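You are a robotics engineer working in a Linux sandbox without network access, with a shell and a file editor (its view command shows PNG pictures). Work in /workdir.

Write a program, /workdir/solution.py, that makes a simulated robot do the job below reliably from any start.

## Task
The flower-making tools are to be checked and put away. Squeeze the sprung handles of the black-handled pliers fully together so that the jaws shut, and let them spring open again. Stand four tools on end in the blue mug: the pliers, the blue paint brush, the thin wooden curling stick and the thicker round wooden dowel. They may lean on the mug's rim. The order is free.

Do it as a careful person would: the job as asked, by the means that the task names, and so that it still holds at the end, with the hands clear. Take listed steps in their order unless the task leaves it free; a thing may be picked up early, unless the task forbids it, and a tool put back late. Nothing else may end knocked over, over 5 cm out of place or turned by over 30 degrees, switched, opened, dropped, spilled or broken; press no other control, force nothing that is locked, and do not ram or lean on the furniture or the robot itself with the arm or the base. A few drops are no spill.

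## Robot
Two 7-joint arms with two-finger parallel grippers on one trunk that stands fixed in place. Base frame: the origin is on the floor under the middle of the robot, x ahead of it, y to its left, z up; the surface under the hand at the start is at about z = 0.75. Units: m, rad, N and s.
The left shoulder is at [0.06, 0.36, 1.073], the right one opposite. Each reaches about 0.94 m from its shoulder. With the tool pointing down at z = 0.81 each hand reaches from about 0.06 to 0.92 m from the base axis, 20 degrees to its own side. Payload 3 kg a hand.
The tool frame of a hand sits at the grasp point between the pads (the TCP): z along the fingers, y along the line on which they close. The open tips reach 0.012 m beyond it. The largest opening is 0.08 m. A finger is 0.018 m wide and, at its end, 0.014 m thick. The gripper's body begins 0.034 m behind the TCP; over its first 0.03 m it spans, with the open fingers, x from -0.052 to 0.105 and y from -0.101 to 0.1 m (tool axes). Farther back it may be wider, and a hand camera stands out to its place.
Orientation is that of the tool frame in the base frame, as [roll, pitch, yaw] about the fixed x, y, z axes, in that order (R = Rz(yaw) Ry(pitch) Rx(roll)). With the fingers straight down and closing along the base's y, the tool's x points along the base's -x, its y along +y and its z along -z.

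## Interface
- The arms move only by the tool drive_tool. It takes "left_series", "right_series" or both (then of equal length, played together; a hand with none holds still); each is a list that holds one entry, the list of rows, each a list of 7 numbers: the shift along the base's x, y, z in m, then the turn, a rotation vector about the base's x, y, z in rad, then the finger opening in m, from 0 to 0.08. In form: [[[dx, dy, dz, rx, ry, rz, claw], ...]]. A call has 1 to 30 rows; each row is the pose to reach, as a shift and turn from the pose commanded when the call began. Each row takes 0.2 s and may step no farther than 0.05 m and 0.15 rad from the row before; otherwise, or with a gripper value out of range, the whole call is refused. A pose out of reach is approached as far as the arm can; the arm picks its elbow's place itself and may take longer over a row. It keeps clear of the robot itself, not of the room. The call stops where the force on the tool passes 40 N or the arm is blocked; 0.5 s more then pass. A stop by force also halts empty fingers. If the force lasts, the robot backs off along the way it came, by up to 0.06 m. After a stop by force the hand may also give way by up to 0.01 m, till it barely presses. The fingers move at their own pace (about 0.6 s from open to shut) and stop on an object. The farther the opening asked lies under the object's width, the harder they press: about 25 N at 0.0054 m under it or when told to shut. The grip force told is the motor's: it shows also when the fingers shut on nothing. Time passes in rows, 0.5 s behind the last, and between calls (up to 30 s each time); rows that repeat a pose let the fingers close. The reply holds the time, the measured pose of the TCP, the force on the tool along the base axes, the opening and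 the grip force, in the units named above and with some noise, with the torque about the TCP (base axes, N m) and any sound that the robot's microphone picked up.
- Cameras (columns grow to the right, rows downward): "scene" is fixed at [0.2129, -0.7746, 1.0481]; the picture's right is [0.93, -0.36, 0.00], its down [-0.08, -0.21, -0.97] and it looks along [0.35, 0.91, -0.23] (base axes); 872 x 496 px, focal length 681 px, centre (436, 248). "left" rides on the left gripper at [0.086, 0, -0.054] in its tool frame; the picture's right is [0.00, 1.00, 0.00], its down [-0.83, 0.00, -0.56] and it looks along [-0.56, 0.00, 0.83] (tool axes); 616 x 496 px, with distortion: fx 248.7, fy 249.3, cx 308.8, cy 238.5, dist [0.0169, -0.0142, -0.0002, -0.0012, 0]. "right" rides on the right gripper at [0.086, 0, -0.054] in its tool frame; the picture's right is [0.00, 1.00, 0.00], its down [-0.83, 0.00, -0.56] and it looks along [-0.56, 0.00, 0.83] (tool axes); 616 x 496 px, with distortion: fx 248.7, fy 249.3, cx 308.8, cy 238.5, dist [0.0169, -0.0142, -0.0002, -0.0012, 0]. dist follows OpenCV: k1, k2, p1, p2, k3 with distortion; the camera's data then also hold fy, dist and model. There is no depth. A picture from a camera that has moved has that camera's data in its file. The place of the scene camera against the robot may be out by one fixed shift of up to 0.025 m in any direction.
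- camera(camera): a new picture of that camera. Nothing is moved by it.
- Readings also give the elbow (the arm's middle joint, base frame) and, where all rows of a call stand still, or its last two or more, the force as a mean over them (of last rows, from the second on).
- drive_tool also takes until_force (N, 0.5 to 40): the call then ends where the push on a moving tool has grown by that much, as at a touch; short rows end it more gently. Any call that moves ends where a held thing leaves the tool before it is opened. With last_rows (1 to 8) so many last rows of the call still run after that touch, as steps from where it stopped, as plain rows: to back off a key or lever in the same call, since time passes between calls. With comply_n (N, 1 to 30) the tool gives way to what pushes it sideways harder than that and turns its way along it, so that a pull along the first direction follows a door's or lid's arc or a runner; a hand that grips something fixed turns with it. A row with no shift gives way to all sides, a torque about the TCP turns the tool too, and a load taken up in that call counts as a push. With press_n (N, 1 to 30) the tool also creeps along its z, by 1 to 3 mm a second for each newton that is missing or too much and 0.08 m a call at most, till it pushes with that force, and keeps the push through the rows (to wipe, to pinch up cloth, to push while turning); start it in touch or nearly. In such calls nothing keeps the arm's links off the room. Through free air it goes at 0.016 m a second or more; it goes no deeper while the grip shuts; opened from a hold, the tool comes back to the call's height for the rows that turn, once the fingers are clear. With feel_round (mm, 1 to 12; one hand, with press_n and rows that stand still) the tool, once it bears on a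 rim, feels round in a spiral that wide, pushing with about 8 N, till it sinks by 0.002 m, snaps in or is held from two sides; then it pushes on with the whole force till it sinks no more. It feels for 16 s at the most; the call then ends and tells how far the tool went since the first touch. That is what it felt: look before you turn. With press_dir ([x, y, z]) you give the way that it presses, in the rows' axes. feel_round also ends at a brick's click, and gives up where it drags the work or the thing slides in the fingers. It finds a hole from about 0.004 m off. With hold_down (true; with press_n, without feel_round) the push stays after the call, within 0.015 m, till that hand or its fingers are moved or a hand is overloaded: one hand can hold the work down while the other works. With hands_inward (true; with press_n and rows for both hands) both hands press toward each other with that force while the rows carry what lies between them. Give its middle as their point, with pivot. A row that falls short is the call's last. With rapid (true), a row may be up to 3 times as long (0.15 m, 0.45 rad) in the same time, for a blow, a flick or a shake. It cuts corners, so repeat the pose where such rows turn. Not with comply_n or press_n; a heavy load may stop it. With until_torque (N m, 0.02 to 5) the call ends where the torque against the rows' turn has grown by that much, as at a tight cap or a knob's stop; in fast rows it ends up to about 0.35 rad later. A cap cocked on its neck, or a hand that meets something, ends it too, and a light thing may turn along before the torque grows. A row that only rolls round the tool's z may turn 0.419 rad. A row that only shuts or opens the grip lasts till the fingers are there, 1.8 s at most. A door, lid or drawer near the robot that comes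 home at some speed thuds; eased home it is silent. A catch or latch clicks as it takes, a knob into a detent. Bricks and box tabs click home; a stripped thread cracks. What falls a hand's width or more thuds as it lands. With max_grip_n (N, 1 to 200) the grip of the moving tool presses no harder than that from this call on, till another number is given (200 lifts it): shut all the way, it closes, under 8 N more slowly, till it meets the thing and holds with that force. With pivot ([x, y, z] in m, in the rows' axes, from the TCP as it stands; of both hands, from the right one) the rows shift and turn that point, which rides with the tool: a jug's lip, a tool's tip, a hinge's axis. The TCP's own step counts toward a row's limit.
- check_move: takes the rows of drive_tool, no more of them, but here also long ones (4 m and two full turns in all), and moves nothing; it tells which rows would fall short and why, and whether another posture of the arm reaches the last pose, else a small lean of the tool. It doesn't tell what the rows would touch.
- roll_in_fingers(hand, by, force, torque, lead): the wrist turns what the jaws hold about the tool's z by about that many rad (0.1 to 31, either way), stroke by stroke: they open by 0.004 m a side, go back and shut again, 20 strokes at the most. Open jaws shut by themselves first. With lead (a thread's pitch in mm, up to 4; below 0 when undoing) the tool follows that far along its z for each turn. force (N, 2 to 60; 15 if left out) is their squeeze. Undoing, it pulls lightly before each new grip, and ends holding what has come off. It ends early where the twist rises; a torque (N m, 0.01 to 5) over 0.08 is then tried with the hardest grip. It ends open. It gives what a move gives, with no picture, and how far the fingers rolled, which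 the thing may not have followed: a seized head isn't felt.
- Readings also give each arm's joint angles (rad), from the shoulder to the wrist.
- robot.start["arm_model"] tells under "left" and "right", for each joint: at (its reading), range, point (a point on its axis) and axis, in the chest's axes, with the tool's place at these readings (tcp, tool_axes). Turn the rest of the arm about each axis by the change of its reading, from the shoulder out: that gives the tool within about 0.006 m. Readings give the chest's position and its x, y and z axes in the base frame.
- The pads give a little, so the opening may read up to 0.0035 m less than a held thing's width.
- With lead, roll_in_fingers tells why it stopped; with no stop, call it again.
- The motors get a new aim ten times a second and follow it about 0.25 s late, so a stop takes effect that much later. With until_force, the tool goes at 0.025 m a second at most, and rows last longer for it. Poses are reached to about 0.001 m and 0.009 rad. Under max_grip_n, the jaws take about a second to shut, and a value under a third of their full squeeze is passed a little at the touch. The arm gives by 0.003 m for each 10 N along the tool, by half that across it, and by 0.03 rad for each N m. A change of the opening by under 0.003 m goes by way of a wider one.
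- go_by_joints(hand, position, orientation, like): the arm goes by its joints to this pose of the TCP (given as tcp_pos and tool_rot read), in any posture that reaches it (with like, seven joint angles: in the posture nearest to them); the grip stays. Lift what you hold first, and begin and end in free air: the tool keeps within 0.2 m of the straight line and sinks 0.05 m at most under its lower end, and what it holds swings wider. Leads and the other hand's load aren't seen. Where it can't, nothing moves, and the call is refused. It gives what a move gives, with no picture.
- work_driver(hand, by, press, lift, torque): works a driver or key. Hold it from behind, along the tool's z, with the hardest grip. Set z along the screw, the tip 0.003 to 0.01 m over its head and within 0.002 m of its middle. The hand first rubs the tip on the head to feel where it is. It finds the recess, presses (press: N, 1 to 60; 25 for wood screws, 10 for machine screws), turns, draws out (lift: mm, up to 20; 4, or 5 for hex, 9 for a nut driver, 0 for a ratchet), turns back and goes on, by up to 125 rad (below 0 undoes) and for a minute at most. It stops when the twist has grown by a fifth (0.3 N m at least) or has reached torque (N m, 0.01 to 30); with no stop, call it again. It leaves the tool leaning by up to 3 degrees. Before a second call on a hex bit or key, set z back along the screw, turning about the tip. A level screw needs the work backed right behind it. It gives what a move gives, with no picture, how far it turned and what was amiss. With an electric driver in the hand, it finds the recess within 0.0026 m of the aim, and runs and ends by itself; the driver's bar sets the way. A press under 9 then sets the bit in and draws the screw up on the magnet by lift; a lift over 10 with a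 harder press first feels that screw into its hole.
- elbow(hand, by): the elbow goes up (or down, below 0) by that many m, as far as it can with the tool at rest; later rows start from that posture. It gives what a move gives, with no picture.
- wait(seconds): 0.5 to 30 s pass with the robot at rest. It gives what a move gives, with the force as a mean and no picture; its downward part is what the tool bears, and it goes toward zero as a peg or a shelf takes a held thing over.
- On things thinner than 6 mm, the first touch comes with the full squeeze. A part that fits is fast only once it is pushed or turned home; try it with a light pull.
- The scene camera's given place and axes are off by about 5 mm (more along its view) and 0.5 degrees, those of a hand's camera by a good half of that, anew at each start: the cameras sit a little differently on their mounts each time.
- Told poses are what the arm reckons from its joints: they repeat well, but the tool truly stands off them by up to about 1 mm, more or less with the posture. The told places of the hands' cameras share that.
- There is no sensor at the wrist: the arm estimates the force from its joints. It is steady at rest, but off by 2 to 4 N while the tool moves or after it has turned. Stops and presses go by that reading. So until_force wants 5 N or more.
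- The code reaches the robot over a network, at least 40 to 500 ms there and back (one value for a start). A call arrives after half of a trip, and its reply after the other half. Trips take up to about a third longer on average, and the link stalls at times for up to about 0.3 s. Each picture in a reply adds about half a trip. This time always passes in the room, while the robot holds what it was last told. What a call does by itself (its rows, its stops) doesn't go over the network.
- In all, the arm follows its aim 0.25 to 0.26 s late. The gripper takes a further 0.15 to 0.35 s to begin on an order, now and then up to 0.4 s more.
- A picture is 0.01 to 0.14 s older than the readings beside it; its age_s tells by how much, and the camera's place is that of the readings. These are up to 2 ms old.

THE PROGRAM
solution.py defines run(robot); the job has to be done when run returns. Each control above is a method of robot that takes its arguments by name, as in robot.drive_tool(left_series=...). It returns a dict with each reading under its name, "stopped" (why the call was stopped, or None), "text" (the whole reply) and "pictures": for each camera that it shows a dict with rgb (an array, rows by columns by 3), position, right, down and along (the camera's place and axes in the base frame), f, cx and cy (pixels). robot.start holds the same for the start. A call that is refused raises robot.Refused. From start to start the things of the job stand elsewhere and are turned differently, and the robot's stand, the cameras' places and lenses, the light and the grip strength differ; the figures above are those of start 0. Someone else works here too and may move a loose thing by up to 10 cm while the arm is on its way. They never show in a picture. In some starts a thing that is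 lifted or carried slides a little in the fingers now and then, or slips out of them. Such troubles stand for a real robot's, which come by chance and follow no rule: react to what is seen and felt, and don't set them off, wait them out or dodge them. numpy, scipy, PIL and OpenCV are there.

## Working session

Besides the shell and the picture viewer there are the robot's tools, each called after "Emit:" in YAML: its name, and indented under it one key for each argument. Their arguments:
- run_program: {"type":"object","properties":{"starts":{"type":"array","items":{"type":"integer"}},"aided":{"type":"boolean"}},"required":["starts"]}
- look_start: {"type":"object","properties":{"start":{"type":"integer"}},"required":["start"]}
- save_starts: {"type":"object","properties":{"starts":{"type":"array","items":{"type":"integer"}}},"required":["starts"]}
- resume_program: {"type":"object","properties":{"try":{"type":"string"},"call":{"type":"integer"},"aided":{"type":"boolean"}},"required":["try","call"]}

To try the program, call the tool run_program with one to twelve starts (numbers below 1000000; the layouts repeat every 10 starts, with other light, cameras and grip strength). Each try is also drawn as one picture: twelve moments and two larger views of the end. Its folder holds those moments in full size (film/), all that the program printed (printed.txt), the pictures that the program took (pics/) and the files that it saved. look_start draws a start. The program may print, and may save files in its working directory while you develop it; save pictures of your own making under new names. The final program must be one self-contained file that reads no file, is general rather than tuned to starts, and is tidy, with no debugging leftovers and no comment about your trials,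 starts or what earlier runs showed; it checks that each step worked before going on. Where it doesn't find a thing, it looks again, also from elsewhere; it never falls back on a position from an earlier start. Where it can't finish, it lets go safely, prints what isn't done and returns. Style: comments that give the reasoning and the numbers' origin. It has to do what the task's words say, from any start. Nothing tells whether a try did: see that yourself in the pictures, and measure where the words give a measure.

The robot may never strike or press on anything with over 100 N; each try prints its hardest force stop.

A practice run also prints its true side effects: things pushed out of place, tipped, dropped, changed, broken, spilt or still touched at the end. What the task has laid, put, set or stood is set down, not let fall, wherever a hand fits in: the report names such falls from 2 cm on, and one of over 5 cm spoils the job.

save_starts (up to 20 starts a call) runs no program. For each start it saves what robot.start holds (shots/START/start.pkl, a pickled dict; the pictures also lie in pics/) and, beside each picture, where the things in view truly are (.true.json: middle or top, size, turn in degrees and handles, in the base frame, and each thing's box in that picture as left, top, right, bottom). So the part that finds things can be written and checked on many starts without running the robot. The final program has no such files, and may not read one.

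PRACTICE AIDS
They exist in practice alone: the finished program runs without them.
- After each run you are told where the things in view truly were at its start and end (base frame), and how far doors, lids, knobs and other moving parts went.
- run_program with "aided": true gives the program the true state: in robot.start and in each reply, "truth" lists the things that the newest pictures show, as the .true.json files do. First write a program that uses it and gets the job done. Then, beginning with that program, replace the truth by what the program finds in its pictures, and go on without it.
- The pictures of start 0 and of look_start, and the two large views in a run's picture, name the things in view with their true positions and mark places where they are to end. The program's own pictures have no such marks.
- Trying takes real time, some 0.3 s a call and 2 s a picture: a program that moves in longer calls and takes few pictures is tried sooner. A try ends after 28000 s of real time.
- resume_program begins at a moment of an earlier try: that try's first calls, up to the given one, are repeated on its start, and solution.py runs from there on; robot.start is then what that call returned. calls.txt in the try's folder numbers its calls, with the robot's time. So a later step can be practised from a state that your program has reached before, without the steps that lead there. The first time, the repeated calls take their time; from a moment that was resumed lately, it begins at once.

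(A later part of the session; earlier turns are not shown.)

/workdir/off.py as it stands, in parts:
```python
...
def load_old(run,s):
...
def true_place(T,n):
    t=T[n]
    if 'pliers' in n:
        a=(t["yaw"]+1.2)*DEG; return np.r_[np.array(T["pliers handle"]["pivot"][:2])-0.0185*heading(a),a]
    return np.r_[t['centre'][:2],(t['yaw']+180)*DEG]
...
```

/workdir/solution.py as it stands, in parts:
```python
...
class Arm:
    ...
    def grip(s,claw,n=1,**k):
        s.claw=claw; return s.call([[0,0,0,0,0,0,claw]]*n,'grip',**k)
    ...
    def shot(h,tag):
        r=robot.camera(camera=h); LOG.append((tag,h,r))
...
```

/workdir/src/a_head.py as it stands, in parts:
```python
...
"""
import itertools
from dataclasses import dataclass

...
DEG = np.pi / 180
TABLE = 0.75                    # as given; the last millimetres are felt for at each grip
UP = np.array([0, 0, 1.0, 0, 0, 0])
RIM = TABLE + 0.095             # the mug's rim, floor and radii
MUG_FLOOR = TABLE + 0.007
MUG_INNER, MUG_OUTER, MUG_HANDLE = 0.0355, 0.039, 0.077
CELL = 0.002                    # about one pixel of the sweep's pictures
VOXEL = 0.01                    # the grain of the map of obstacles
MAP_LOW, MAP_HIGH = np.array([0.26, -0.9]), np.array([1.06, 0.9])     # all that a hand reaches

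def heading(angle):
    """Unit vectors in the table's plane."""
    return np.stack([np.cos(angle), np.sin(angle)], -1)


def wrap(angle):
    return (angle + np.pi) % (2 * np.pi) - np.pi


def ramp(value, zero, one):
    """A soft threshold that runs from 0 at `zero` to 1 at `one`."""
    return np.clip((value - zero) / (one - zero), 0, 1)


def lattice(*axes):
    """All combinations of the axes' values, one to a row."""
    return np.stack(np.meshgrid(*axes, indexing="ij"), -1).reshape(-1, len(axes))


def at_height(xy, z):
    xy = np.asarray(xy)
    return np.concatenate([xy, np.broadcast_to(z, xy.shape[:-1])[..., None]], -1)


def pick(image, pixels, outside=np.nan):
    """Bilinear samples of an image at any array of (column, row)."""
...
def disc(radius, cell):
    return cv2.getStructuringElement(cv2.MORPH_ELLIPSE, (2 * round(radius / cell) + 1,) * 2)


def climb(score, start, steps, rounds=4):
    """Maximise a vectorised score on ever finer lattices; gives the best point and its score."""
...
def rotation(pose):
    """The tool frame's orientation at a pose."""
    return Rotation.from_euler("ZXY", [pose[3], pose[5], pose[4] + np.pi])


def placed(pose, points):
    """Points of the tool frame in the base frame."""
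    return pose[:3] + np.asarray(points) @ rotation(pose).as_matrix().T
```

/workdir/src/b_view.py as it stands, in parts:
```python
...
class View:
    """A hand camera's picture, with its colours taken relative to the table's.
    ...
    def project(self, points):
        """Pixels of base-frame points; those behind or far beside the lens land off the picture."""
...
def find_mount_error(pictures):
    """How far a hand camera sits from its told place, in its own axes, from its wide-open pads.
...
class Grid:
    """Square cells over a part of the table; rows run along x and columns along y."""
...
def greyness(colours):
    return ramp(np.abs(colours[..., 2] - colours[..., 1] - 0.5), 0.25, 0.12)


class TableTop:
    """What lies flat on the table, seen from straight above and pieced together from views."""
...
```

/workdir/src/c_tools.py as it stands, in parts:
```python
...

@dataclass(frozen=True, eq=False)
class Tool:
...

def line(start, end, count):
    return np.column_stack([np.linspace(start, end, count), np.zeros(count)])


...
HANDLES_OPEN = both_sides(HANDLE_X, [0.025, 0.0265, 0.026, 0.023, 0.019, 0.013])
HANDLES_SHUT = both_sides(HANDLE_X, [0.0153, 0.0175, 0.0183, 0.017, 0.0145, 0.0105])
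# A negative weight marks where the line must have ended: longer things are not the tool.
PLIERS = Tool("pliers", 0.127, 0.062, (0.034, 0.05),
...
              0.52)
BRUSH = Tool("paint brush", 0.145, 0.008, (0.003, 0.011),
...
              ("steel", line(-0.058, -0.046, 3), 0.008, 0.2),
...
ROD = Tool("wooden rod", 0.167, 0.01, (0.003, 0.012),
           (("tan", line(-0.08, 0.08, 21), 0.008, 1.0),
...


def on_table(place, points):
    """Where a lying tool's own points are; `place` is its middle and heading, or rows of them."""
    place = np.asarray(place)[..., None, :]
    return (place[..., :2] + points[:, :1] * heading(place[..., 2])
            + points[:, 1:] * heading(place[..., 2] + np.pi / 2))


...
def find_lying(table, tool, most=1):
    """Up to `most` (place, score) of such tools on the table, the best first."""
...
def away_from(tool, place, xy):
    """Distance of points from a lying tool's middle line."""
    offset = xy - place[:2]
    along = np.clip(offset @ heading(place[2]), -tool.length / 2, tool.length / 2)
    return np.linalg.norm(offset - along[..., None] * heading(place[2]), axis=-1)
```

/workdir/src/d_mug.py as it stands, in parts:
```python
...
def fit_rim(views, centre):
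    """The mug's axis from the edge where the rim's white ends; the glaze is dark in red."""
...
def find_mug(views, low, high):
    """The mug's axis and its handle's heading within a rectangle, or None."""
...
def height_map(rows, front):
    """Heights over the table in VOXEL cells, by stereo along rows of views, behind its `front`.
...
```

View /tmp/m.png

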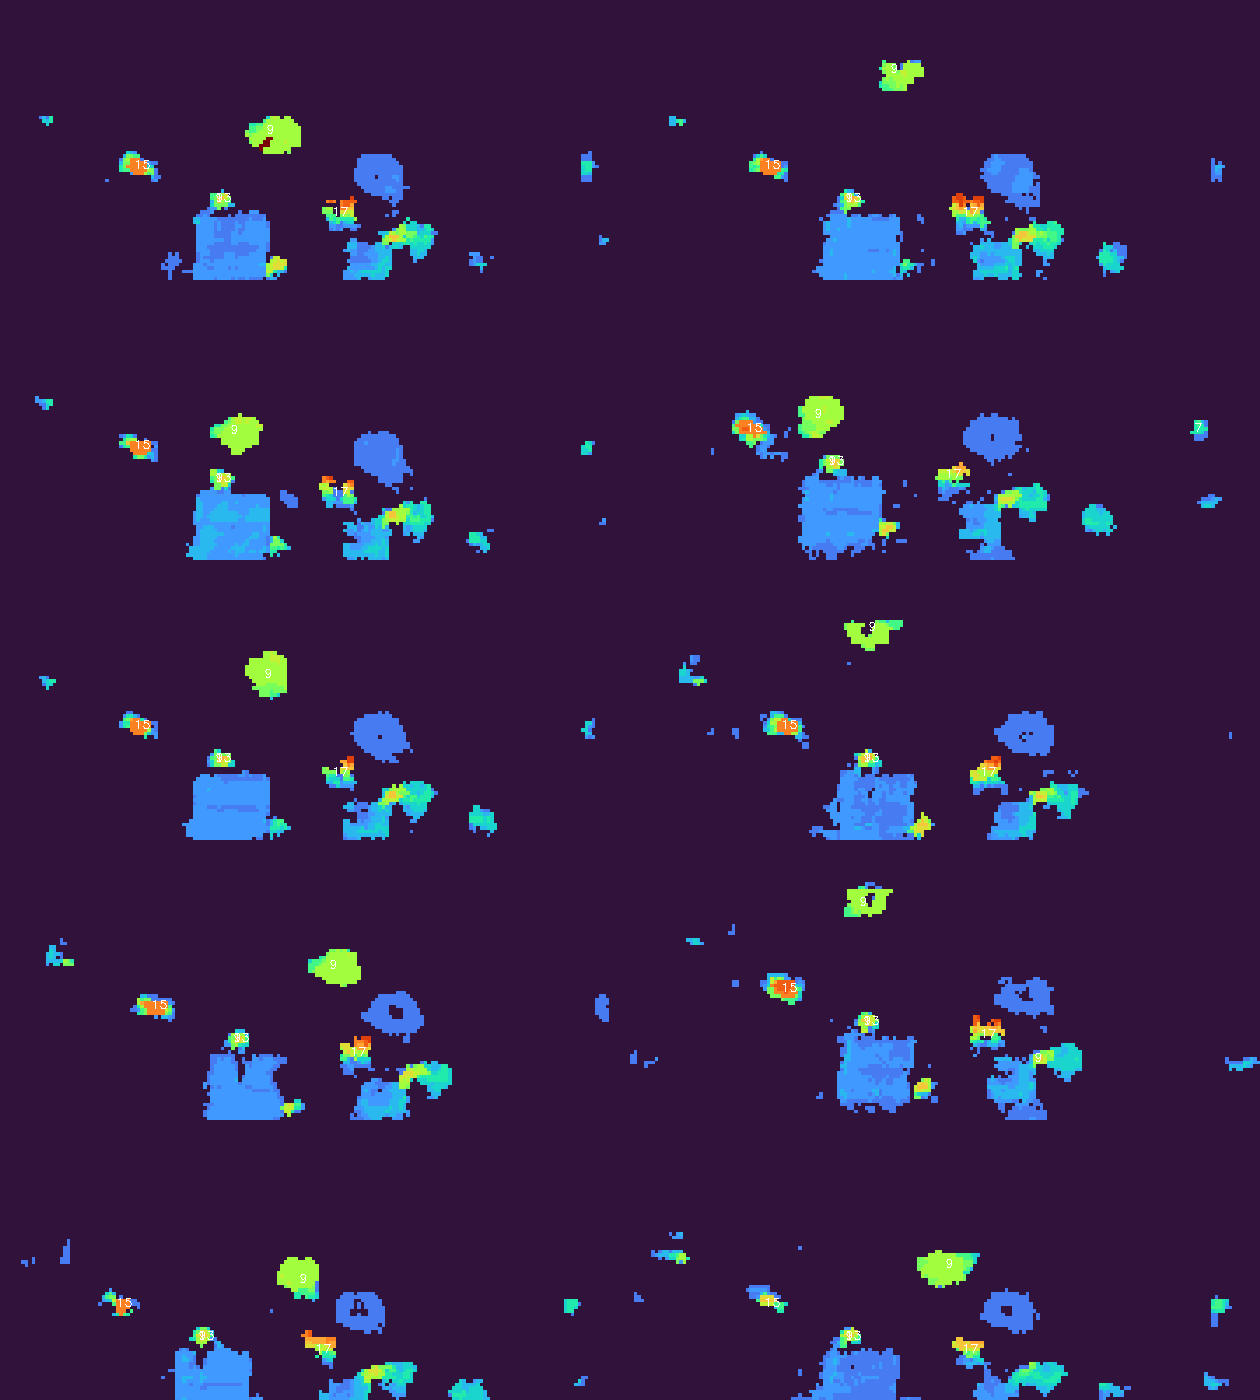

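```bash
cd /workdir && python3 - <<'E'
s=open('src/a_head.py').read()
s=s.replace('''    """The tool frame's orientation at a pose."""
    return Rotation.from_euler("ZXY", [pose[3], pose[5], pose[4] + np.pi])''','''    """The tool frame's orientation at a pose, or at rows of poses."""
    return Rotation.from_euler("ZXY", pose[..., [3, 5, 4]] + [0, 0, np.pi])''')
s=s.replace('''def heading(angle):''','''class Trouble(Exception):
    """A step did not work; the text tells what was seen or felt."""


def heading(angle):''')
open('src/a_head.py','w').write(s)

s=open('src/c_tools.py').read()
old=s[s.index("@dataclass"):s.index("def line(")]
new='''@dataclass(frozen=True)
class Grip:
    at: float               # where along the tool
    opening: float          # of the fingers on the way down
    gaps: tuple             # the range that the fingers read when they hold it there


@dataclass(frozen=True, eq=False)
class Tool:
    """A kind of tool. Its own x runs from its middle to its foot, the end that goes down."""
    name: str
    length: float
    width: float
    grips: tuple            # the first is the usual one
    marks: tuple            # (cue, points, reach of the flanks, weight): the lines that it shows
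    enough: float           # the score of these marks lies well over this, and clutter's under it


'''
s=s.replace(old,new)
old=s[s.index("PLIERS = Tool"):s.index("def on_table")]
new='''PLIERS = Tool("pliers", 0.127, 0.062,
              (Grip(-0.044, 0.08, (0.036, 0.052)), Grip(0.018, 0.036, (0.008, 0.024))),
              (("black", HANDLES_OPEN, 0.012, 0.8), ("steel", line(0.004, 0.026, 4), 0.018, 0.2)),
              0.52)
BRUSH = Tool("paint brush", 0.145, 0.008,                 # it stands with its bristles up
             tuple(Grip(at, 0.024, (0.003, 0.011)) for at in (-0.038, 0, 0.035)),
             (("blue", line(-0.037, 0.069, 14), 0.011, 0.8),
              ("steel", line(-0.058, -0.046, 3), 0.008, 0.2),
              ("blue", np.r_[line(-0.056, -0.046, 2), line(0.078, 0.088, 2)], 0.011, -0.5)), 0.4)
ROD = Tool("wooden stick or dowel", 0.167, 0.01,          # alike but for 3 mm of thickness
           tuple(Grip(at, 0.024, (0.003, 0.012)) for at in (-0.047, -0.062, -0.025, 0)),
           (("tan", line(-0.08, 0.08, 21), 0.008, 1.0),
            ("tan", np.r_[line(-0.098, -0.088, 2), line(0.088, 0.098, 2)], 0.008, -0.3)), 0.53)
# The short and wide go in first: the hand then stays above them when it brings the long ones.
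TOOLS = [PLIERS, BRUSH, ROD, ROD]


'''
s=s.replace(old,new)
open('src/c_tools.py','w').write(s)
E
cat >> src/d_mug.py <<'E'

class Room:
    """What the hands have to keep clear of."""

    def __init__(self, rows, table, mug):
        self.table, self.mug, self.filled = table, mug, False
        self.front = table.grid.xy[np.argmax(table.bare.mean(1) > 0.5), 0, 0]
        cells = Grid(MAP_LOW + VOXEL / 2, MAP_HIGH, VOXEL).xy
        heights = height_map(rows, self.front)
        # The mug is kept as a shape of its own, since it may be moved.
        heights[self.from_mug(at_height(cells, RIM - 0.04)) < 0.035] = 0
        # Stereo misses things' far sides, so their heights spread over table that was never seen.
        hidden = table.grid.read(table.bare, cells) < 0.5
        spread = cv2.dilate(heights, disc(0.03, VOXEL))
        heights = np.maximum(heights, 0.7 * spread * hidden)
        air = (np.arange(40) + 0.5) * VOXEL > heights[..., None]
        self.distances = (ndimage.distance_transform_edt(air) - 0.5) * VOXEL

    def from_mug(self, points):
        over = points[..., 2] - RIM
        handle = self.mug[:2] + (MUG_HANDLE - 0.018) * heading(self.mug[2])
        axis, loop = (np.linalg.norm(points[..., :2] - xy, axis=-1) for xy in (self.mug[:2], handle))
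        sides = [(axis - MUG_OUTER, over), (loop - 0.018, over + 0.01)]
        if self.filled:             # leaning tools reach out 0.03 past the rim and 0.06 over it
            sides.append((axis - MUG_INNER - 0.03 * ramp(over, 0, 0.045), over - 0.06))
        return np.min([np.hypot(*np.maximum(side, 0)) for side in sides], 0)

    def from_things(self, points):
        index = (points - np.r_[MAP_LOW, TABLE]) / VOXEL - 0.5
        return ndimage.map_coordinates(self.distances, np.moveaxis(index, -1, 0), order=1,
                                       mode="nearest")


def free_spot(view, mug):
    """From a view into the mug: the offset from its axis with the clearest way to its floor."""
    taken = greyness(view.colours) < 0.3
    taken |= view.colours[..., 0] < -1.9
    opening = np.zeros(taken.shape, np.uint8)
    rim = at_height(mug[:2] + 0.033 * heading(np.arange(36) * 10 * DEG), RIM)
    cv2.fillConvexPoly(opening, view.project(rim).astype(np.int32), 1)
    room = cv2.distanceTransform(1 - (taken & (opening > 0)).astype(np.uint8), cv2.DIST_L2, 5)
    room *= (view.origin[2] - RIM) / view.picture["f"]
    spots = Grid([-0.018] * 2, [0.019] * 2, 0.003).xy.reshape(-1, 2)
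    spots = spots[np.linalg.norm(spots, axis=1) < 0.0185]
    gaps = np.min([pick(room, view.project(at_height(mug[:2] + spots, z)), 0)
                   for z in np.linspace(MUG_FLOOR, RIM, 4)], 0)
    return spots[np.argmax(np.minimum(gaps, 0.012) - 0.2 * np.linalg.norm(spots, axis=1))]

E
cat > src/e_hold.py <<'E'

# --------------------------------------------------------------------------- a tool in the hand

PINCH = np.array([-0.006, 0, 0.009])      # where tilted pads that touch the table meet a tool


def in_hand(fit, points, toward_camera=0.0):
    """A held tool's own points in the tool frame.

    `fit` is where along it the pads are, its angle from the hand's x toward z, and its skew
    toward y; or rows of these.
    """
    at, angle, skew = np.moveaxis(np.asarray(fit)[..., None, :], -1, 0)
    run = points[:, 0] - at
    return PINCH + np.stack([run * np.cos(angle) + toward_camera * np.sin(angle),
                             points[:, 1] + run * skew,
                             run * np.sin(angle) - toward_camera * np.cos(angle)], -1)


@dataclass
class Hold:
    tool: Tool
    grip: Grip
    fit: np.ndarray

    def axis(self):
        """Points from the tool's head to its foot, in the tool frame."""
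        return in_hand(self.fit, line(-self.tool.length / 2, self.tool.length / 2, 7))

    def measure(self, view):
        """Follow the tool's sliding and swinging in the fingers; gives how well it shows."""
        weighted = view.colours * np.float32([1, 6, 3])       # by the table's grain in each

        def ridge(fits, points, flank):
            left, middle, right = (
                pick(weighted, view.project(placed(view.pose, in_hand(fits, points + [0, y], lift))))
                for y, lift in ((-flank, 0.003), (0, 0.003), (flank, 0.003)))
            both = np.sum((middle - left) * (middle - right), -1)
            return np.nan_to_num(ramp(np.sqrt(np.maximum(both, 0)), 0.05, 0.2), nan=0.5)

        half = self.tool.length / 2

        def score(fits):
            if self.tool is PLIERS:
                body = ridge(fits, HANDLES_SHUT[HANDLES_SHUT[:, 0] > -0.035], 0.007).mean(-1)
                body = (body + ridge(fits, line(0.006, 0.026, 4), 0.011).mean(-1)) / 2
                head = 0
            else:
                body = ridge(fits, line(-0.02, half - 0.02, 8), 0.0065).mean(-1)
                head = (ridge(fits, line(0.002 - half, 0.008 - half, 3), 0.0065).mean(-1)
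                        - ridge(fits, line(-0.008 - half, -0.002 - half, 3), 0.0065).mean(-1))
            foot = (ridge(fits, line(half - 0.016, half - 0.002, 5), 0.0065).mean(-1)
                    - ridge(fits, line(half + 0.002, half + 0.016, 5), 0.0065).mean(-1))
            change = np.abs(fits - self.fit) @ [8, 0.05 if self.tool is PLIERS else 0.5, 0.5]
            return body + 0.5 * foot + 0.3 * head - change

        fits = self.fit + lattice(np.arange(-6, 4) * 0.004, np.arange(-10, 36) * 2 * DEG,
                                  np.arange(-4, 5) * 0.02)
        self.fit, shown = climb(score, fits[np.argmax(score(fits))], (0.002, DEG, 0.01), 2)
        return shown

    def upright(self, xy, foot_height, yaw, lean):
        """The hand's pose for the tool's foot at a place, its head leaning away from the hand."""
        pose = np.array([0, 0, 0, yaw, self.fit[1] - np.pi / 2 + lean, 0])
        pose[:3] = np.r_[xy, foot_height] - placed(pose, self.axis()[-1])
        return pose

E
cat > src/f_arm.py <<'E'

# -------------------------------------------------------------------------------------- an arm

# Balls (x, y, z, radius) in the tool frame that cover the gripper's body, the block on its back,
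# the camera on its stalk, and the wrist's last links.
HAND = np.array([(0, y, z, 0.031) for y in (-0.074, -0.037, 0, 0.037, 0.074)
                 for z in (-0.06, -0.085)]
                + [(-0.04, 0, -0.06, 0.022), (0.094, 0, -0.066, 0.024), (0.06, 0, -0.085, 0.015),
                   (-0.045, -0.045, -0.13, 0.03), (0, 0, -0.13, 0.05), (0, 0, -0.17, 0.05),
                   (0, 0, -0.21, 0.06), (0, 0, -0.26, 0.055)])


def stepped(waypoints, step, turn):
    """Poses along the lines through waypoints, at most `step` and `turn` apart."""
    poses = []
    for a, b in zip(waypoints, waypoints[1:]):
        count = int(max(np.linalg.norm((b - a)[:3]) / step, np.linalg.norm((b - a)[3:]) / turn)) + 1
        poses.extend(np.linspace(a, b, count + 1)[1:])
    return np.array(poses)


class Arm:
    def __init__(self, robot, side):
        self.robot, self.side = robot, side
        self.sign = 1 if side == "left" else -1
        self.shoulder = np.array([0.06, 0.36 * self.sign, 1.073])
        self.rest = np.array([0.45, 0.6 * self.sign, 1.08, 0, 0, 0])      # out of the other's way
        self.posture = robot.start[side + "_joint angles"]
        self.pose, self.opening, self.hold = np.zeros(6), 0.08, None
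        self.mount_error = np.zeros(3)
        self.read(robot.start, 0)

    def read(self, reply, yaw_meant):
        """Take over the readings; the yaw keeps count of how far the wrist is wound."""
        frame = Rotation.from_euler("xyz", reply[self.side + "_tool_rot"])
        yaw, roll, pitch = (frame * Rotation.from_euler("y", -np.pi)).as_euler("ZXY")
        self.pose = np.r_[reply[self.side + "_tcp_pos"], yaw_meant + wrap(yaw - yaw_meant),
                          pitch, roll]
        self.gap = reply[self.side + "_finger_gap"]

    def series(self, poses):
        turns = (rotation(poses) * rotation(self.pose).inv()).as_rotvec()
        rows = np.c_[poses[:, :3] - self.pose[:3], turns, np.full(len(poses), self.opening)]
        return {self.side + "_series": [rows.tolist()]}

    def go(self, *waypoints, step=0.035, feel=False):
        """Move through the waypoints. With `feel`, end at a light touch and tell if one came."""
        poses = stepped([self.pose, *waypoints], step, 0.11)
        options = {"until_force": 6} if feel else {}          # just over the reading's error
        for part in np.split(poses, range(24, len(poses), 24)):      # each turns by less than pi
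            reply = self.robot.drive_tool(**self.series(part), **options)
            self.read(reply, part[-1, 3])
            if self.hold and self.gap < self.hold.grip.gaps[0]:
                self.hold = None
                raise Trouble("it slipped out of the fingers")
            if reply["stopped"]:
                if feel:
                    return True
                raise Trouble(reply["stopped"])
            miss = np.abs(self.pose - part[-1])
            if miss[:3].max() > 0.012 or miss[3:].max() > 0.08:
                raise Trouble(f"the {self.side} hand fell short of its aim")
        return False

    def can_go(self, waypoints):
        """Ask the robot itself, which knows its joints' limits and the other arm."""
        poses = stepped([self.pose, *waypoints], 0.5, 0.6)[:30]
        try:
            return "short" not in self.robot.check_move(**self.series(poses))["text"]
        except self.robot.Refused:
            return False

    def fingers(self, opening):
        self.opening = opening
        self.read(self.robot.drive_tool(**self.series(self.pose[None])), self.pose[3])

    def picture(self):
        return self.robot.camera(camera=self.side)["pictures"][self.side]

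    def look(self):
        return View(self.picture(), self.pose, self.gap, self.mount_error)

    def go_to_rest(self):
        """Rise and go back by the joints, which also undoes the elbow's drift."""
        if np.abs(self.pose - self.rest).max() < 0.03:
            return
        if self.pose[2] < self.rest[2] - 0.02:
            with contextlib.suppress(Trouble):            # a little short of the height will do
                self.go(self.pose + UP * (self.rest[2] - self.pose[2]))
        try:
            self.read(self.robot.go_by_joints(
                hand=self.side, position=self.rest[:3].tolist(), like=list(self.posture),
                orientation=rotation(self.rest).as_euler("xyz").tolist()), 0)
        except self.robot.Refused:
            self.go(self.rest)

    def bearing(self, xy):
        return np.arctan2(xy[..., 1] - self.shoulder[1], xy[..., 0] - self.shoulder[0])

    def easiest_yaw(self, xy):
        """The yaw at which the last joint is in the middle of its range."""
        return self.bearing(xy) - self.sign * np.pi / 4

    def wrist(self, poses):
        """The forearm's end: by the arm's model 0.207 behind the TCP and 0.088 off its axis."""
        along = rotation(poses).apply([0, 0, 1])
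        flange = poses[:, :3] - 0.207 * along
        back = at_height(-heading(self.bearing(flange)), 0)
        back -= along * np.sum(back * along, 1, keepdims=True)
        return flange + 0.088 * back / np.linalg.norm(back, axis=1, keepdims=True)

    def strain(self, poses):
        """0 at ease and 1 at a limit: the wrist 0.25 or 0.719 from the shoulder, or wound 2.86."""
        wrist = self.wrist(poses)
        reach = np.linalg.norm(wrist - self.shoulder, axis=1)
        wound = np.abs(poses[:, 3] - self.easiest_yaw(wrist))
        return np.max([0 * reach, (reach - 0.66) / 0.059, (0.38 - reach) / 0.13,
                       (wound - 2.1) / 0.76], 0)

    def clearance(self, room, poses, opening, mug=True):
        """The least distance of fingers, hand and wrist from what stands on the table."""
        fingers = [(0, side * (opening / 2 + y), z, radius) for side in (-1, 1)
                   for y, z, radius in ((0.007, 0.002, 0.01), (0.015, -0.02, 0.014))]
        balls = np.r_[HAND, fingers]
        centres = poses[:, None, :3] + balls[:, :3] @ rotation(poses).inv().as_matrix()
        centres = np.concatenate([centres, self.wrist(poses)[:, None]], 1)
        distances = room.from_things(centres)
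        if mug:
            distances = np.minimum(distances, room.from_mug(centres))
        return (distances - np.r_[balls[:, 3], 0.08]).min(1)

    def cost(self, room, poses, opening, mug=True):
        """How awkward poses are: 0 with reach and room to spare, infinite if impossible."""
        strain, clearance = self.strain(poses), self.clearance(room, poses, opening, mug)
        return np.where((strain < 1) & (clearance > 0.003),
                        strain ** 2 + 4 * ramp(clearance, 0.035, 0) ** 3, np.inf)

    def route(self, room, start, goal, hold=None):
        """Waypoints up, across and down. The lowest clear way is best: a slip then falls least."""
        def drawn_in(pose):             # to the middle of the arm's reach, where it turns freely
            return np.r_[self.shoulder[:2] + 0.56 * heading(self.bearing(pose)), pose[2:]]

        routes = []
        for height, detour in itertools.product(TABLE + np.arange(0.07, 0.4, 0.04), (0, 1)):
            up, over = (pose + UP * max(0, height - pose[2]) for pose in (start, goal))
            across = [up, drawn_in(up), drawn_in(over), over] if detour else [up, over]
            poses = stepped([up, *across], 0.02, 0.12)
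            clearance = self.clearance(room, poses, 0.08).min()
            if hold:
                tool = poses[:, None, :3] + hold.axis() @ rotation(poses).inv().as_matrix()
                beside = np.minimum(room.from_things(tool), room.from_mug(tool)).min()
                clearance = min(clearance, beside - 0.01, tool[..., 2].min() - TABLE - 0.015)
            faults = 50 * max(0, 0.035 - clearance) + 2 * max(0, self.strain(poses).max() - 0.85)
            routes.append((faults + height + 0.1 * detour, [*across, goal]))
        waypoints = min(routes, key=lambda route: route[0])[1]
        return [b for a, b in zip([start, *waypoints], waypoints) if b is goal or np.any(a != b)]

    def travel(self, room, goal):
        self.go(*self.route(room, self.pose, goal, self.hold))

E
cat > src/g_plan.py <<'E'

# ------------------------------------------------------------------------------------- planning

HOVER = 0.07 * UP       # from here the camera sees a whole tool, and it sharply
LEAN = 5 * DEG          # so that a tool that is let go sinks to the rim away from the hand


@dataclass
class Grasp:
    arm: Arm
    grip: Grip
    backward: bool      # with the camera over the tool's head instead of its foot
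    pitch: float
    roll: float
    stopover: np.ndarray = None         # where to lay the tool, if it can't go to the mug yet

    def poses(self, places):
        """The hand's poses with its fingertips on the table, for rows of a tool's places."""
        xy = places[:, :2] + self.grip.at * heading(places[:, 2])
        easiest = self.arm.easiest_yaw(xy)
        poses = np.zeros((len(places), 6))
        poses[:, 3] = easiest + wrap(places[:, 2] + np.pi * (not self.backward) - easiest)
        poses[:, 4:] = self.pitch, self.roll
        poses[:, :2] = xy - rotation(poses).apply(PINCH)[:, :2]
        corner = np.array([0.009, self.grip.opening / 2 + 0.012, 0.012])       # of a fingertip
        poses[:, 2] = TABLE + np.abs(rotation(poses).as_matrix()[:, 2]) @ corner
        return poses

    def pose(self, place):
        return self.poses(place[None])[0]

    def cost(self, room, places):
        return self.arm.cost(room, self.poses(places), self.grip.opening)

    def hold(self, tool):
        angle = self.pitch + np.pi * self.backward
        if tool is PLIERS and self.grip.at < 0:       # held by the handles, they swing down
            angle += 50 * DEG
        return Hold(tool, self.grip, np.array([self.grip.at, angle, 0]))

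    def can_stand(self, tool):
        """The fingers must stay over the rim, and the camera, then under the hand, beside it."""
        return (not self.backward and not self.roll and self.hold(tool).fit[1] > 19 * DEG
                and tool.length / 2 - self.grip.at > RIM - MUG_FLOOR + 0.018)


def way_in(room, hold, spot, yaw):
    """Poses to look at the mug, over it, with the foot just over the rim, and on the floor."""
    forward = heading(yaw)
    over, entry, floor = (
        hold.upright(room.mug[:2] + spot + ahead * forward, height, yaw, LEAN)
        for ahead, height in ((0.004, RIM + (0.09 if room.filled else 0.04)),
                              (0.004, RIM + 0.012), (-0.004, MUG_FLOOR)))
    # The camera sees the whole mug only from farther back; a step aside takes the tool out of the
    # way, and keeps it over the table.
    aside = max((heading(yaw + turn) for turn in (-np.pi / 2, np.pi / 2)), key=lambda way: way[0])
    look = np.r_[room.mug[:2] - 0.09 * forward + 0.08 * aside, RIM + 0.14, yaw, -10 * DEG, 0]
    return np.array([look, over, entry, floor])


def mug_yaws(room, arm, hold, spot):
    """The (cost, yaw) at which an arm can stand a held tool in the mug, the best first."""
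    options = []
    for turn in np.arange(-100, 101, 20) * DEG:
        yaw = arm.bearing(room.mug) + turn
        poses = way_in(room, hold, spot, yaw)
        cost = arm.cost(room, poses, hold.grip.opening, mug=False).max() + 0.2 * abs(turn)
        options.append((cost + ramp(poses[0, 0] - room.front, 0.06, -0.02), yaw))
    return sorted(option for option in options if np.isfinite(option[0]))


def stopovers(room, tool, others):
    """Places between the shoulders where the table is bare around a tool."""
    places = lattice(room.front + np.arange(0.1, 0.27, 0.04), np.arange(-0.4, 0.41, 0.04),
                     np.arange(12) * 30 * DEG)
    outline = on_table(places, lattice(np.linspace(-1, 1, 15) * (tool.length / 2 + 0.02),
                                       np.linspace(-1, 1, 7) * (tool.width / 2 + 0.03)))
    free = room.table.grid.read(room.table.bare, outline).mean(1) > 0.97
    free &= room.from_things(at_height(outline, TABLE)).min(1) > 0.01
    free &= room.from_mug(at_height(outline, TABLE)).min(1) > 0.02
    for other, place in others:
        free &= away_from(other, place, outline).min(1) > other.width / 2 + 0.01
    return places[free]


def choose_grasp(room, arms, tool, place, others, spot):
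    """The best way to take a lying tool, and its place with the heading toward the foot."""
    yaws = {}

    def to_mug(grasp):
        key = grasp.arm, grasp.grip, grasp.pitch
        if key not in yaws:
            yaws[key] = mug_yaws(room, grasp.arm, grasp.hold(tool), spot) + [(np.inf, 0)]
        return yaws[key]

    # Rods can stand on either end. The more the hand is pitched at the grip, the less it has to
    # be at the mug; past 40 degrees its back meets the table. Hanging pliers need no pitch.
    ends = [place, place + [0, 0, np.pi]] if tool is ROD else [place]
    best_pitch = (10 if tool is PLIERS else 40) * DEG
    takes = []
    for end, *choice in itertools.product(ends, arms, tool.grips, (False, True),
                                          np.arange(0, 41, 10) * DEG, np.r_[0, -6, 6] * DEG):
        grasp = Grasp(*choice)
        cost = grasp.cost(room, end[None])[0] + 4 * abs(grasp.roll)
        tips = placed(grasp.pose(end), np.outer([-1, 1], [0, grasp.grip.opening / 2 + 0.007, 0]))
        cost += sum(3 * (away_from(other, at, tips[:, :2]).min() < other.width / 2 + 0.012)
                    for other, at in others)
        if np.isfinite(cost):
            takes.append((cost, grasp, end))

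    plans = [(cost + extra + abs(grasp.pitch - best_pitch) + 0.3 * (grasp.grip != tool.grips[0]),
              grasp, end, way_in(room, grasp.hold(tool), spot, yaw))
             for cost, grasp, end in takes if grasp.can_stand(tool)
             for extra, yaw in to_mug(grasp)[:3]]

    # To carry a tool level, a grip near its middle with the fingers straight down is the firmest.
    places = stopovers(room, tool, others)
    level = sorted(((cost + 10 * abs(grasp.grip.at) + 0.5 * grasp.pitch, grasp, end)
                    for cost, grasp, end in takes), key=lambda take: take[0])
    if len(places):
        onward = np.min([grasp.cost(room, places) + to_mug(grasp)[0][0] for grasp in
                         (Grasp(arm, tool.grips[0], False, best_pitch, 0) for arm in arms)], 0)
        for cost, grasp, end in level[:12]:
            travel = np.abs(grasp.poses(places) - grasp.pose(end)) @ [0.5, 0.5, 0, 0.1, 0, 0]
            costs = cost + grasp.cost(room, places) + onward + travel + 1.5      # for a grip more
            stopover = places[costs.argmin()]
            plans.append((costs.min(), replace(grasp, stopover=stopover), end,
                          grasp.pose(stopover) + np.array([HOVER, 0 * HOVER])))

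    for cost, grasp, end, then in sorted(plans, key=lambda plan: plan[0]):
        arm, pose = grasp.arm, grasp.pose(end)
        if np.isfinite(cost) and arm.can_go([
                *arm.route(room, arm.pose, pose + HOVER), pose,
                *arm.route(room, pose, then[0], grasp.hold(tool)), *then[1:]]):
            return grasp, end
    raise Trouble("no hand can take it where it lies")

E
cat > src/h_job.py <<'E'

# -------------------------------------------------------------------------------------- the job

class Job:
    def __init__(self, robot):
        self.robot = robot
        self.arms = [Arm(robot, side) for side in ("left", "right")]
        self.room = None
        self.lying = []             # (tool, place) of those on the table
        self.stowed = []            # those in the mug
        self.squeezed = False
        self.spot = np.zeros(2)     # where the next tool goes, from the mug's axis

    def missing(self):
        known = self.stowed + [tool for tool, _ in self.lying]
        return [tool for tool in dict.fromkeys(TOOLS) if known.count(tool) < TOOLS.count(tool)]

    def rest(self, but=None):
        for arm in self.arms:
            if arm is not but:
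                arm.go_to_rest()

    def sweep(self, arm, x):
        """A row of views over this arm's half of the table, 0.1 apart for the stereo."""
        self.rest(but=arm)
        arm.opening = 0.08
        shots = []
        for y in sorted(arm.sign * np.linspace(0.05, 0.65, 7), key=abs,
                        reverse=bool(abs(arm.pose[1]) > 0.35)):
            arm.go(np.array([x, y, 1.08, 0, 8 * DEG, 0]))
            shots.append((arm.picture(), arm.pose, arm.gap))
        arm.mount_error = find_mount_error([shot[0] for shot in shots])
        return sorted((View(*shot, arm.mount_error) for shot in shots), key=lambda v: v.origin[1])

    def survey(self):
        """Find the mug, the obstacles and the lying tools; sweep from elsewhere if any is amiss."""
        rows, mug = [], None
        for x in (0.55, 0.7, 0.44):
            rows += [self.sweep(arm, x) for arm in self.arms]
            views = sum(rows, [])
            table = TableTop(views, Grid(MAP_LOW, MAP_HIGH, CELL))
            self.lying = [(tool, place) for tool in dict.fromkeys(TOOLS)
                          for place, _ in find_lying(table, tool, TOOLS.count(tool))]
            mug = find_mug(views, MAP_LOW, MAP_HIGH)
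            if mug is not None and not self.missing():
                break
        self.rest()
        if mug is None:
            raise Trouble("no upright blue mug is to be seen")
        for tool, _ in self.lying:
            if (self.stowed + [t for t, _ in self.lying]).count(tool) > TOOLS.count(tool):
                self.stowed.remove(tool)
        self.room = Room(rows, table, mug)
        self.room.filled = bool(self.stowed)

    def find_again(self, arm, tool, place, within):
        """A tool's place as this hand sees it now, or None."""
        grid = Grid(place[:2] - within - 0.11, place[:2] + within + 0.11, 0.001)
        finds = [find for find, _ in find_lying(TableTop([arm.look()], grid), tool,
                                                TOOLS.count(tool))
                 if np.linalg.norm(find[:2] - place[:2]) < within
                 and all(np.linalg.norm(find[:2] - at[:2]) > 0.02 for other, at in self.lying
                         if other is tool)]
        if not finds:
            return None
        found = min(finds, key=lambda find: np.linalg.norm(find[:2] - place[:2]))
        ends = 2 if tool is ROD else 1
        return np.r_[found[:2], place[2] + wrap(ends * (found[2] - place[2])) / ends]

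    def hover_over(self, tool, place):
        """Bring a hand over a tool, anew if it has been moved; gives the grasp and its place."""
        for _ in range(4):
            grasp, place = choose_grasp(self.room, self.arms, tool, place, self.lying, self.spot)
            arm = grasp.arm
            self.rest(but=arm)
            arm.opening = 0.08                            # wide open, the fingers hide no tool
            arm.travel(self.room, grasp.pose(place) + HOVER)
            found = self.find_again(arm, tool, place, 0.13)
            if found is not None and np.all(np.abs(found - place) < [0.015, 0.015, 8 * DEG]):
                return grasp, found
            arm.go(arm.pose + 0.13 * UP)                  # from here it sees 0.1 all around
            place = self.find_again(arm, tool, place, 0.15)
            if place is None:
                break
        raise Trouble("it is no longer where it was seen")

    def touch_table(self, arm, pose):
        """Go down till the fingertips feel the table, and ease off."""
        tight = arm.clearance(self.room, pose[None], arm.gap)[0] < 0.02
        arm.go(pose + (HOVER if tight else 0.025 * UP), step=0.02)
        if not arm.go(pose + 0.004 * UP, step=0.004, feel=True):
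            arm.go(pose - 0.012 * UP, step=0.001, feel=True)
        if arm.pose[2] > pose[2] + 0.004:
            raise Trouble("the hand met something above the table")
        arm.go(arm.pose + 0.001 * UP)

    def squeeze(self, arm, place):
        """Shut the lying pliers and let them open; gives their place afterwards."""
        arm.fingers(0)
        gap = arm.gap
        arm.fingers(0.08)
        if not 0.038 < gap < 0.047:             # the handles span 0.045 when the jaws meet
            raise Trouble(f"the fingers closed to {gap:.3f} m on the handles")
        arm.go(arm.pose + HOVER)
        place = self.find_again(arm, PLIERS, place, 0.05)         # its marks are the open handles
        if place is None:
            raise Trouble("the handles are not seen to have sprung open")
        self.squeezed = True
        return place

    def take(self, tool, place):
        grasp, place = self.hover_over(tool, place)
        arm = grasp.arm
        arm.opening = grasp.grip.opening
        if tool is PLIERS and grasp.grip == tool.grips[0] and not self.squeezed:
            self.touch_table(arm, grasp.pose(place))
            place = self.squeeze(arm, place)
        self.touch_table(arm, grasp.pose(place))
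        arm.fingers(0)
        if not grasp.grip.gaps[0] < arm.gap < grasp.grip.gaps[1]:
            raise Trouble(f"the fingers closed to {arm.gap:.3f} m")
        arm.hold, arm.taken_at = grasp.hold(tool), grasp.pose(place)
        return grasp

    def lay_down(self, arm, pose):
        arm.travel(self.room, pose + HOVER)
        self.touch_table(arm, pose)
        opening, arm.hold = arm.hold.grip.opening, None
        arm.fingers(opening)
        arm.go(arm.pose + HOVER)

    def see_mug(self, view):
        """Take the mug's place from a view; tells if it stood where it was thought to."""
        before = self.room.mug
        mug = find_mug([view], before[:2] - 0.14, before[:2] + 0.14)
        if mug is None:
            raise Trouble("the mug is no longer where it was seen")
        self.room.mug = np.r_[mug[:2], before[2]]
        return np.linalg.norm(mug[:2] - before[:2]) < 0.02

    def stand_in_mug(self, arm):
        room, hold = self.room, arm.hold
        for _ in range(4):
            for _, yaw in mug_yaws(room, arm, hold, self.spot):
                look, *rest = way_in(room, hold, self.spot, yaw)
                if arm.can_go([*arm.route(room, arm.pose, look, hold), *rest]):
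                    break
            else:
                raise Trouble("the hand can't bring it upright over the mug")
            arm.travel(room, look)
            view = arm.look()
            hold.measure(view)
            if not self.see_mug(view):
                continue
            _, over, entry, floor = way_in(room, hold, self.spot, yaw)
            if not arm.can_go([over, entry, floor]):
                continue
            arm.travel(room, over)
            arm.go(entry, step=0.02)
            hold.measure(arm.look())
            _, over, entry, floor = way_in(room, hold, self.spot, yaw)
            arm.go(entry, step=0.01)
            arm.go(0.6 * entry + 0.4 * floor, step=0.003, feel=True)
            arm.look()
            if not arm.go(floor + 0.01 * UP, step=0.003, feel=True):
                arm.go(floor - 0.003 * UP, step=0.0015, feel=True)
            arm.look()
            if arm.pose[2] < floor[2] + 0.015:
                arm.hold = None
                arm.fingers(hold.grip.opening)
                back = np.r_[placed(arm.pose, [0, 0, -0.045]), arm.pose[3:]]
                arm.go(back, back + 0.09 * UP, step=0.02)
                return
            arm.go(entry, over)
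        raise Trouble("it did not get down to the mug's floor")

    def look_into_mug(self, last_used):
        """A view from straight over the mug, by preference with the hand that is there."""
        room, options = self.room, []
        for arm, turn in itertools.product(self.arms, np.arange(-90, 91, 30) * DEG):
            pose = np.array([0, 0, 0, arm.bearing(room.mug) + turn, 12 * DEG, 0])
            pose[:3] = np.r_[room.mug[:2], RIM + 0.22] - placed(pose, [0.086, 0, -0.054])
            cost = arm.cost(room, pose[None], 0.08)[0] + 0.1 * abs(pose[3] - arm.pose[3])
            options.append((cost + 0.7 * (arm is not last_used), arm, pose))
        _, arm, pose = min(options, key=lambda option: option[0])
        self.rest(but=arm)
        arm.opening = 0.08
        arm.travel(room, pose)
        view = arm.look()
        room.mug[:2] = fit_rim([view], room.mug[:2])
        self.spot = free_spot(view, room.mug)
        return view

    def put_away(self, tool, place):
        for _ in range(3):
            grasp = self.take(tool, place)
            if grasp.stopover is None:
                self.stand_in_mug(grasp.arm)
                self.room.filled = True
                self.stowed.append(tool)
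                self.look_into_mug(grasp.arm)
                return self.rest()
            place = grasp.stopover
            self.lay_down(grasp.arm, grasp.pose(place))
            self.rest()
        raise Trouble("no stopover brought it within reach of the mug")

    def let_go(self):
        """Put back what a hand still holds, and bring both hands to rest."""
        for arm in self.arms:
            if arm.hold:
                with contextlib.suppress(Trouble):
                    self.lay_down(arm, arm.taken_at)
            if arm.opening == 0:
                arm.hold = None
                arm.fingers(min(0.08, 1.5 * arm.gap + 0.02))
        self.rest()

    def do(self):
        for _ in range(8):
            try:
                self.survey()
                if not self.lying:
                    return
                while self.lying:
                    tool, place = self.lying.pop(0)
                    print(f"Putting away the {tool.name}.")
                    self.put_away(tool, place)
            except (Trouble, self.robot.Refused) as trouble:
                print(f"Trouble: {trouble}.")
                self.let_go()


def run(robot):
    job = Job(robot)
    job.do()
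    undone = [] if job.squeezed else ["the pliers have not been squeezed"]
    undone += [f"a {tool.name} is not in the mug" for tool in dict.fromkeys(TOOLS)
               if job.stowed.count(tool) < TOOLS.count(tool)]
    print("Not done: " + "; ".join(undone) if undone else "All four tools stand in the mug.")
E
sed -i 's/^import itertools/import contextlib\nimport itertools/; s/^from dataclasses import dataclass/from dataclasses import dataclass, replace/' src/a_head.py
cat > src/z_debug.py <<'E'


# ---- development logging
import pickle, sys, traceback, builtins
_run = run
_LOG, _TXT = [], []
def _note(*a): _TXT.append(" ".join(str(x) for x in a))
def print(*a): builtins.print(*a); _note("##", *a)
class _Proxy:
    def __init__(s, robot): s._r = robot; s.start = robot.start; s.Refused = robot.Refused; s.n = 0
    def __getattr__(s, name):
        f = getattr(s._r, name)
        def call(**k):
            fr = sys._getframe(1); chain = []; arm = fr.f_locals.get("self")
            while fr and fr.f_code.co_name != "do": chain.append(fr.f_code.co_name); fr = fr.f_back
            tag = "<".join(chain[:4]); s.n += 1
            try: r = f(**k)
            except s.Refused as e: _note(s.n, tag, "REFUSED", e); raise
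            h = arm.side
            if name == "camera":
                p = dict(r["pictures"][h]); p["png"] = cv2.imencode(".png", p.pop("rgb"))[1]
                _LOG.append(dict(n=s.n, tag=tag, hand=h, picture=p, pose=arm.pose.copy(), gap=arm.gap, err=arm.mount_error.copy(), truth=r.get("truth"),
                                 hold=arm.hold and (arm.hold.tool.name, arm.hold.grip.at, arm.hold.fit.copy())))
                _note(s.n, tag, h)
            elif name == "check_move": _note(s.n, tag, h, r["text"][:260])
            else:
                e = Rotation.from_euler("xyz", r[h + "_tool_rot"]) * Rotation.from_euler("y", -np.pi)
                _note(s.n, tag, h, f"t={r['time_s']}", r[h + "_tcp_pos"], np.round(e.as_euler("ZXY", degrees=True)[[0, 2, 1]]), "F", r[h + "_force"], "gap", r[h + "_finger_gap"], r[h + "_grip_force"],
                      "q", np.round(r[h + "_joint angles"], 1), r["stopped"] or "", r.get("heard") or "")
            return r
        return call
def _wrap(owner, name, fmt):
    f = owner[name] if isinstance(owner, dict) else getattr(owner, name)
    def g(*a, **k):
        r = f(*a, **k); _note("   >", name, fmt(r, *a)); return r
    owner.__setitem__(name, g) if isinstance(owner, dict) else setattr(owner, name, g)
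_wrap(globals(), "choose_grasp", lambda r, *a: (r[0].arm.side, r[0].grip.at, r[0].backward, round(r[0].pitch / DEG), round(r[0].roll / DEG), r[0].stopover, r[1]))
for _n in ("find_lying", "find_mug", "free_spot", "find_mount_error"): _wrap(globals(), _n, lambda r, *a: r)
_wrap(Hold, "measure", lambda r, h, *a: (r, h.fit / [1, DEG, DEG]))
def run(robot):
    np.set_printoptions(suppress=True, precision=4, linewidth=200)
    try: _run(_Proxy(robot))
    except Exception: print(traceback.format_exc())
    finally:
        pickle.dump(_LOG, open("log.pkl", "wb")); open("trace.txt", "w").write("\n".join(_TXT) + "\n")
E
cat > build.sh <<'E'
#!/bin/bash
cd /workdir
if [ "$1" = final ]; then cat src/[a-y]_*.py > solution.py; else cat src/[a-z]_*.py > solution.py; fi
python3 -c "import ast;ast.parse(open('solution.py').read())" && wc -l solution.py
E
chmod +x build.sh; ./build.sh
cat > /tmp/t6.py <<'E'
exec(open('/workdir/off.py').read())
class R:
    start=pickle.load(open('/workdir/shots/0/start.pkl','rb'))
Arm.can_go=lambda s,w: True
for s in range(10):
    V=[v for v in load_old(f'004_start{s}',s) if v.tag=='sweep']
    T={}
    for v in V: T.update(v.truth)
    tab=TableTop(V,Grid(MAP_LOW,MAP_HIGH,CELL)); room=Room([V[:5],V[5:]],tab,find_mug(V,MAP_LOW,MAP_HIGH))
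    arms=[Arm(R,h) for h in('left','right')]
    for a in arms: a.pose=a.rest.copy()
    L=[(t,true_place(T,n)) for t,n in zip(TOOLS,('black-handled pliers','blue paint brush','wooden curling stick','long wooden dowel'))]
    while L:
        t,p=L.pop(0); t0=time.time()
        try:
            g,e=choose_grasp(room,arms,t,p,L,np.zeros(2)); P=g.pose(e)[None]; y=mug_yaws(room,g.arm,g.hold(t),np.zeros(2))[:1]
            print(s,t.name[:6],g.arm.side,g.grip.at,g.backward,round(g.pitch/DEG),round(g.roll/DEG),g.stopover,'strain',g.arm.strain(P),'clr',g.arm.clearance(room,P,g.grip.opening),[(round(float(c),2),round((a-g.arm.bearing(room.mug))/DEG)) for c,a in y],f'{time.time()-t0:.1f}s')
        except Trouble as e: print(s,t.name,e)
        room.filled=True
E
python3 /tmp/t6.py
```

```text
1131 solution.py
0 pliers left -0.044 False 10 0 None strain [0.] clr [0.029] [(0.0, 0)] 0.2s
0 paint  left -0.038 False 40 0 None strain [0.] clr [0.126] [(0.0, 0)] 0.3s
0 wooden left -0.047 False 40 0 None strain [0.] clr [0.239] [(0.0, 0)] 0.4s
0 wooden right -0.047 False 40 0 None strain [0.241] clr [0.089] [(0.0, 0)] 0.4s
1 pliers left -0.044 False 0 0 None strain [0.306] clr [0.018] [(0.07, -20)] 0.2s
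1 paint  left -0.038 False 20 0 None strain [0.] clr [0.02] [(0.07, -20)] 0.3s
1 wooden left -0.047 False 40 0 None strain [0.] clr [0.207] [(0.07, -20)] 0.5s
1 wooden right 0 False 0 0 [ 0.546 -0.4    3.665] strain [0.] clr [0.032] [(0.28, 80)] 0.4s
2 pliers left -0.044 False 10 0 None strain [0.] clr [0.093] [(0.17, 0)] 0.3s
2 paint  right -0.038 False 40 0 None strain [0.466] clr [0.218] [(0.0, 0)] 0.3s
2 wooden right -0.047 False 30 0 None strain [0.483] clr [0.061] [(0.0, 0)] 0.5s
2 wooden right -0.047 False 30 0 None strain [0.] clr [0.026] [(0.0, 0)] 0.5s
3 pliers right -0.044 False 30 0 None strain [0.899] clr [0.171] [(0.0, 0)] 0.3s
3 paint  right -0.038 False 30 0 None strain [0.319] clr [0.097] [(0.04, 0)] 0.3s
3 wooden right -0.047 False 40 0 None strain [0.] clr [0.227] [(0.01, 0)] 0.6s
3 wooden right -0.047 False 40 0 None strain [0.755] clr [0.092] [(0.01, 0)] 0.7s
4 pliers right -0.044 False 10 0 None strain [0.] clr [0.041] [(0.01, 0)] 0.3s
4 paint  left -0.038 False 40 0 None strain [0.] clr [0.036] [(0.0, 0)] 0.2s
4 wooden left -0.047 False 30 0 None strain [0.] clr [0.144] [(0.0, 0)] 0.4s
4 wooden right -0.047 False 30 0 None strain [0.] clr [0.029] [(0.08, 0)] 0.4s
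5 pliers right -0.044 False 10 0 None strain [0.] clr [0.104] [(0.38, 100)] 0.3s
5 paint  left -0.038 False 20 0 None strain [0.] clr [0.01] [(0.0, 0)] 0.3s
5 wooden left -0.047 False 40 0 None strain [0.] clr [0.084] [(0.0, 0)] 0.5s
5 wooden right -0.062 False 20 0 None strain [0.] clr [0.01] [(0.35, 100)] 0.4s
6 pliers left -0.044 False 0 0 None strain [0.] clr [0.025] [(0.0, 0)] 0.3s
6 paint  right 0 False 0 0 [ 0.504 -0.16   3.665] strain [0.] clr [0.028] [(0.0, 0)] 0.3s
6 wooden left -0.047 False 40 0 None strain [0.048] clr [0.089] [(0.0, 0)] 0.5s
6 wooden right -0.047 False 40 0 None strain [0.] clr [0.058] [(0.0, 0)] 0.5s
7 pliers left -0.044 False 10 0 None strain [0.] clr [0.03] [(0.0, 0)] 0.3s
7 paint  left -0.038 False 40 0 None strain [0.739] clr [0.064] [(0.0, 0)] 0.4s
7 wooden left -0.047 False 40 0 None strain [0.] clr [0.054] [(0.0, 0)] 0.7s
7 wooden left -0.047 False 30 0 None strain [0.359] clr [0.04] [(0.0, 0)] 0.5s
8 pliers right -0.044 False 10 0 None strain [0.058] clr [0.096] [(0.0, 0)] 0.2s
8 paint  left 0 False 0 0 [0.634 0.32  1.571] strain [0.] clr [0.027] [(0.0, 0)] 0.3s
8 wooden left -0.047 False 40 0 None strain [0.] clr [0.024] [(0.0, 0)] 0.5s
8 wooden right -0.047 False 40 0 None strain [0.675] clr [0.126] [(0.0, 0)] 0.5s
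9 pliers left -0.044 False 10 0 None strain [0.] clr [0.039] [(0.0, 0)] 0.4s
9 paint  left -0.038 False 40 0 None strain [0.] clr [0.095] [(0.0, 0)] 0.4s
9 wooden left -0.047 False 30 0 None strain [0.] clr [0.126] [(0.0, 0)] 0.7s
9 wooden right -0.025 False 0 -6 [ 0.71  -0.36   4.712] strain [0.679] clr [0.023] [(0.17, -40)] 0.6s
```

```bash
cd /workdir && python3 - <<'E'
s=open('src/g_plan.py').read()
s=s.replace('''        options.append((cost + ramp(poses[0, 0] - room.front, 0.06, -0.02), yaw))
''','''        cost += ramp(room.from_mug(placed(poses[-1], CAMERA)), 0.04, 0.02)     # mind the handle
        options.append((cost + ramp(poses[0, 0] - room.front, 0.06, -0.02), yaw))
''')
open('src/g_plan.py','w').write(s)
s=open('src/f_arm.py').read()
s=s.replace("# Balls (x","CAMERA = np.array([0.094, 0, -0.066])      # the middle of its housing, in the tool frame\n# Balls (x").replace("(0.094, 0, -0.066, 0.024)","(*CAMERA, 0.024)")
open('src/f_arm.py','w').write(s)
E
./build.sh; wc -l src/*
```

```text
1133 solution.py
   94 src/a_head.py
  142 src/b_view.py
  105 src/c_tools.py
  141 src/d_mug.py
   67 src/e_hold.py
  161 src/f_arm.py
  138 src/g_plan.py
  240 src/h_job.py
   45 src/z_debug.py
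 1133 total
```

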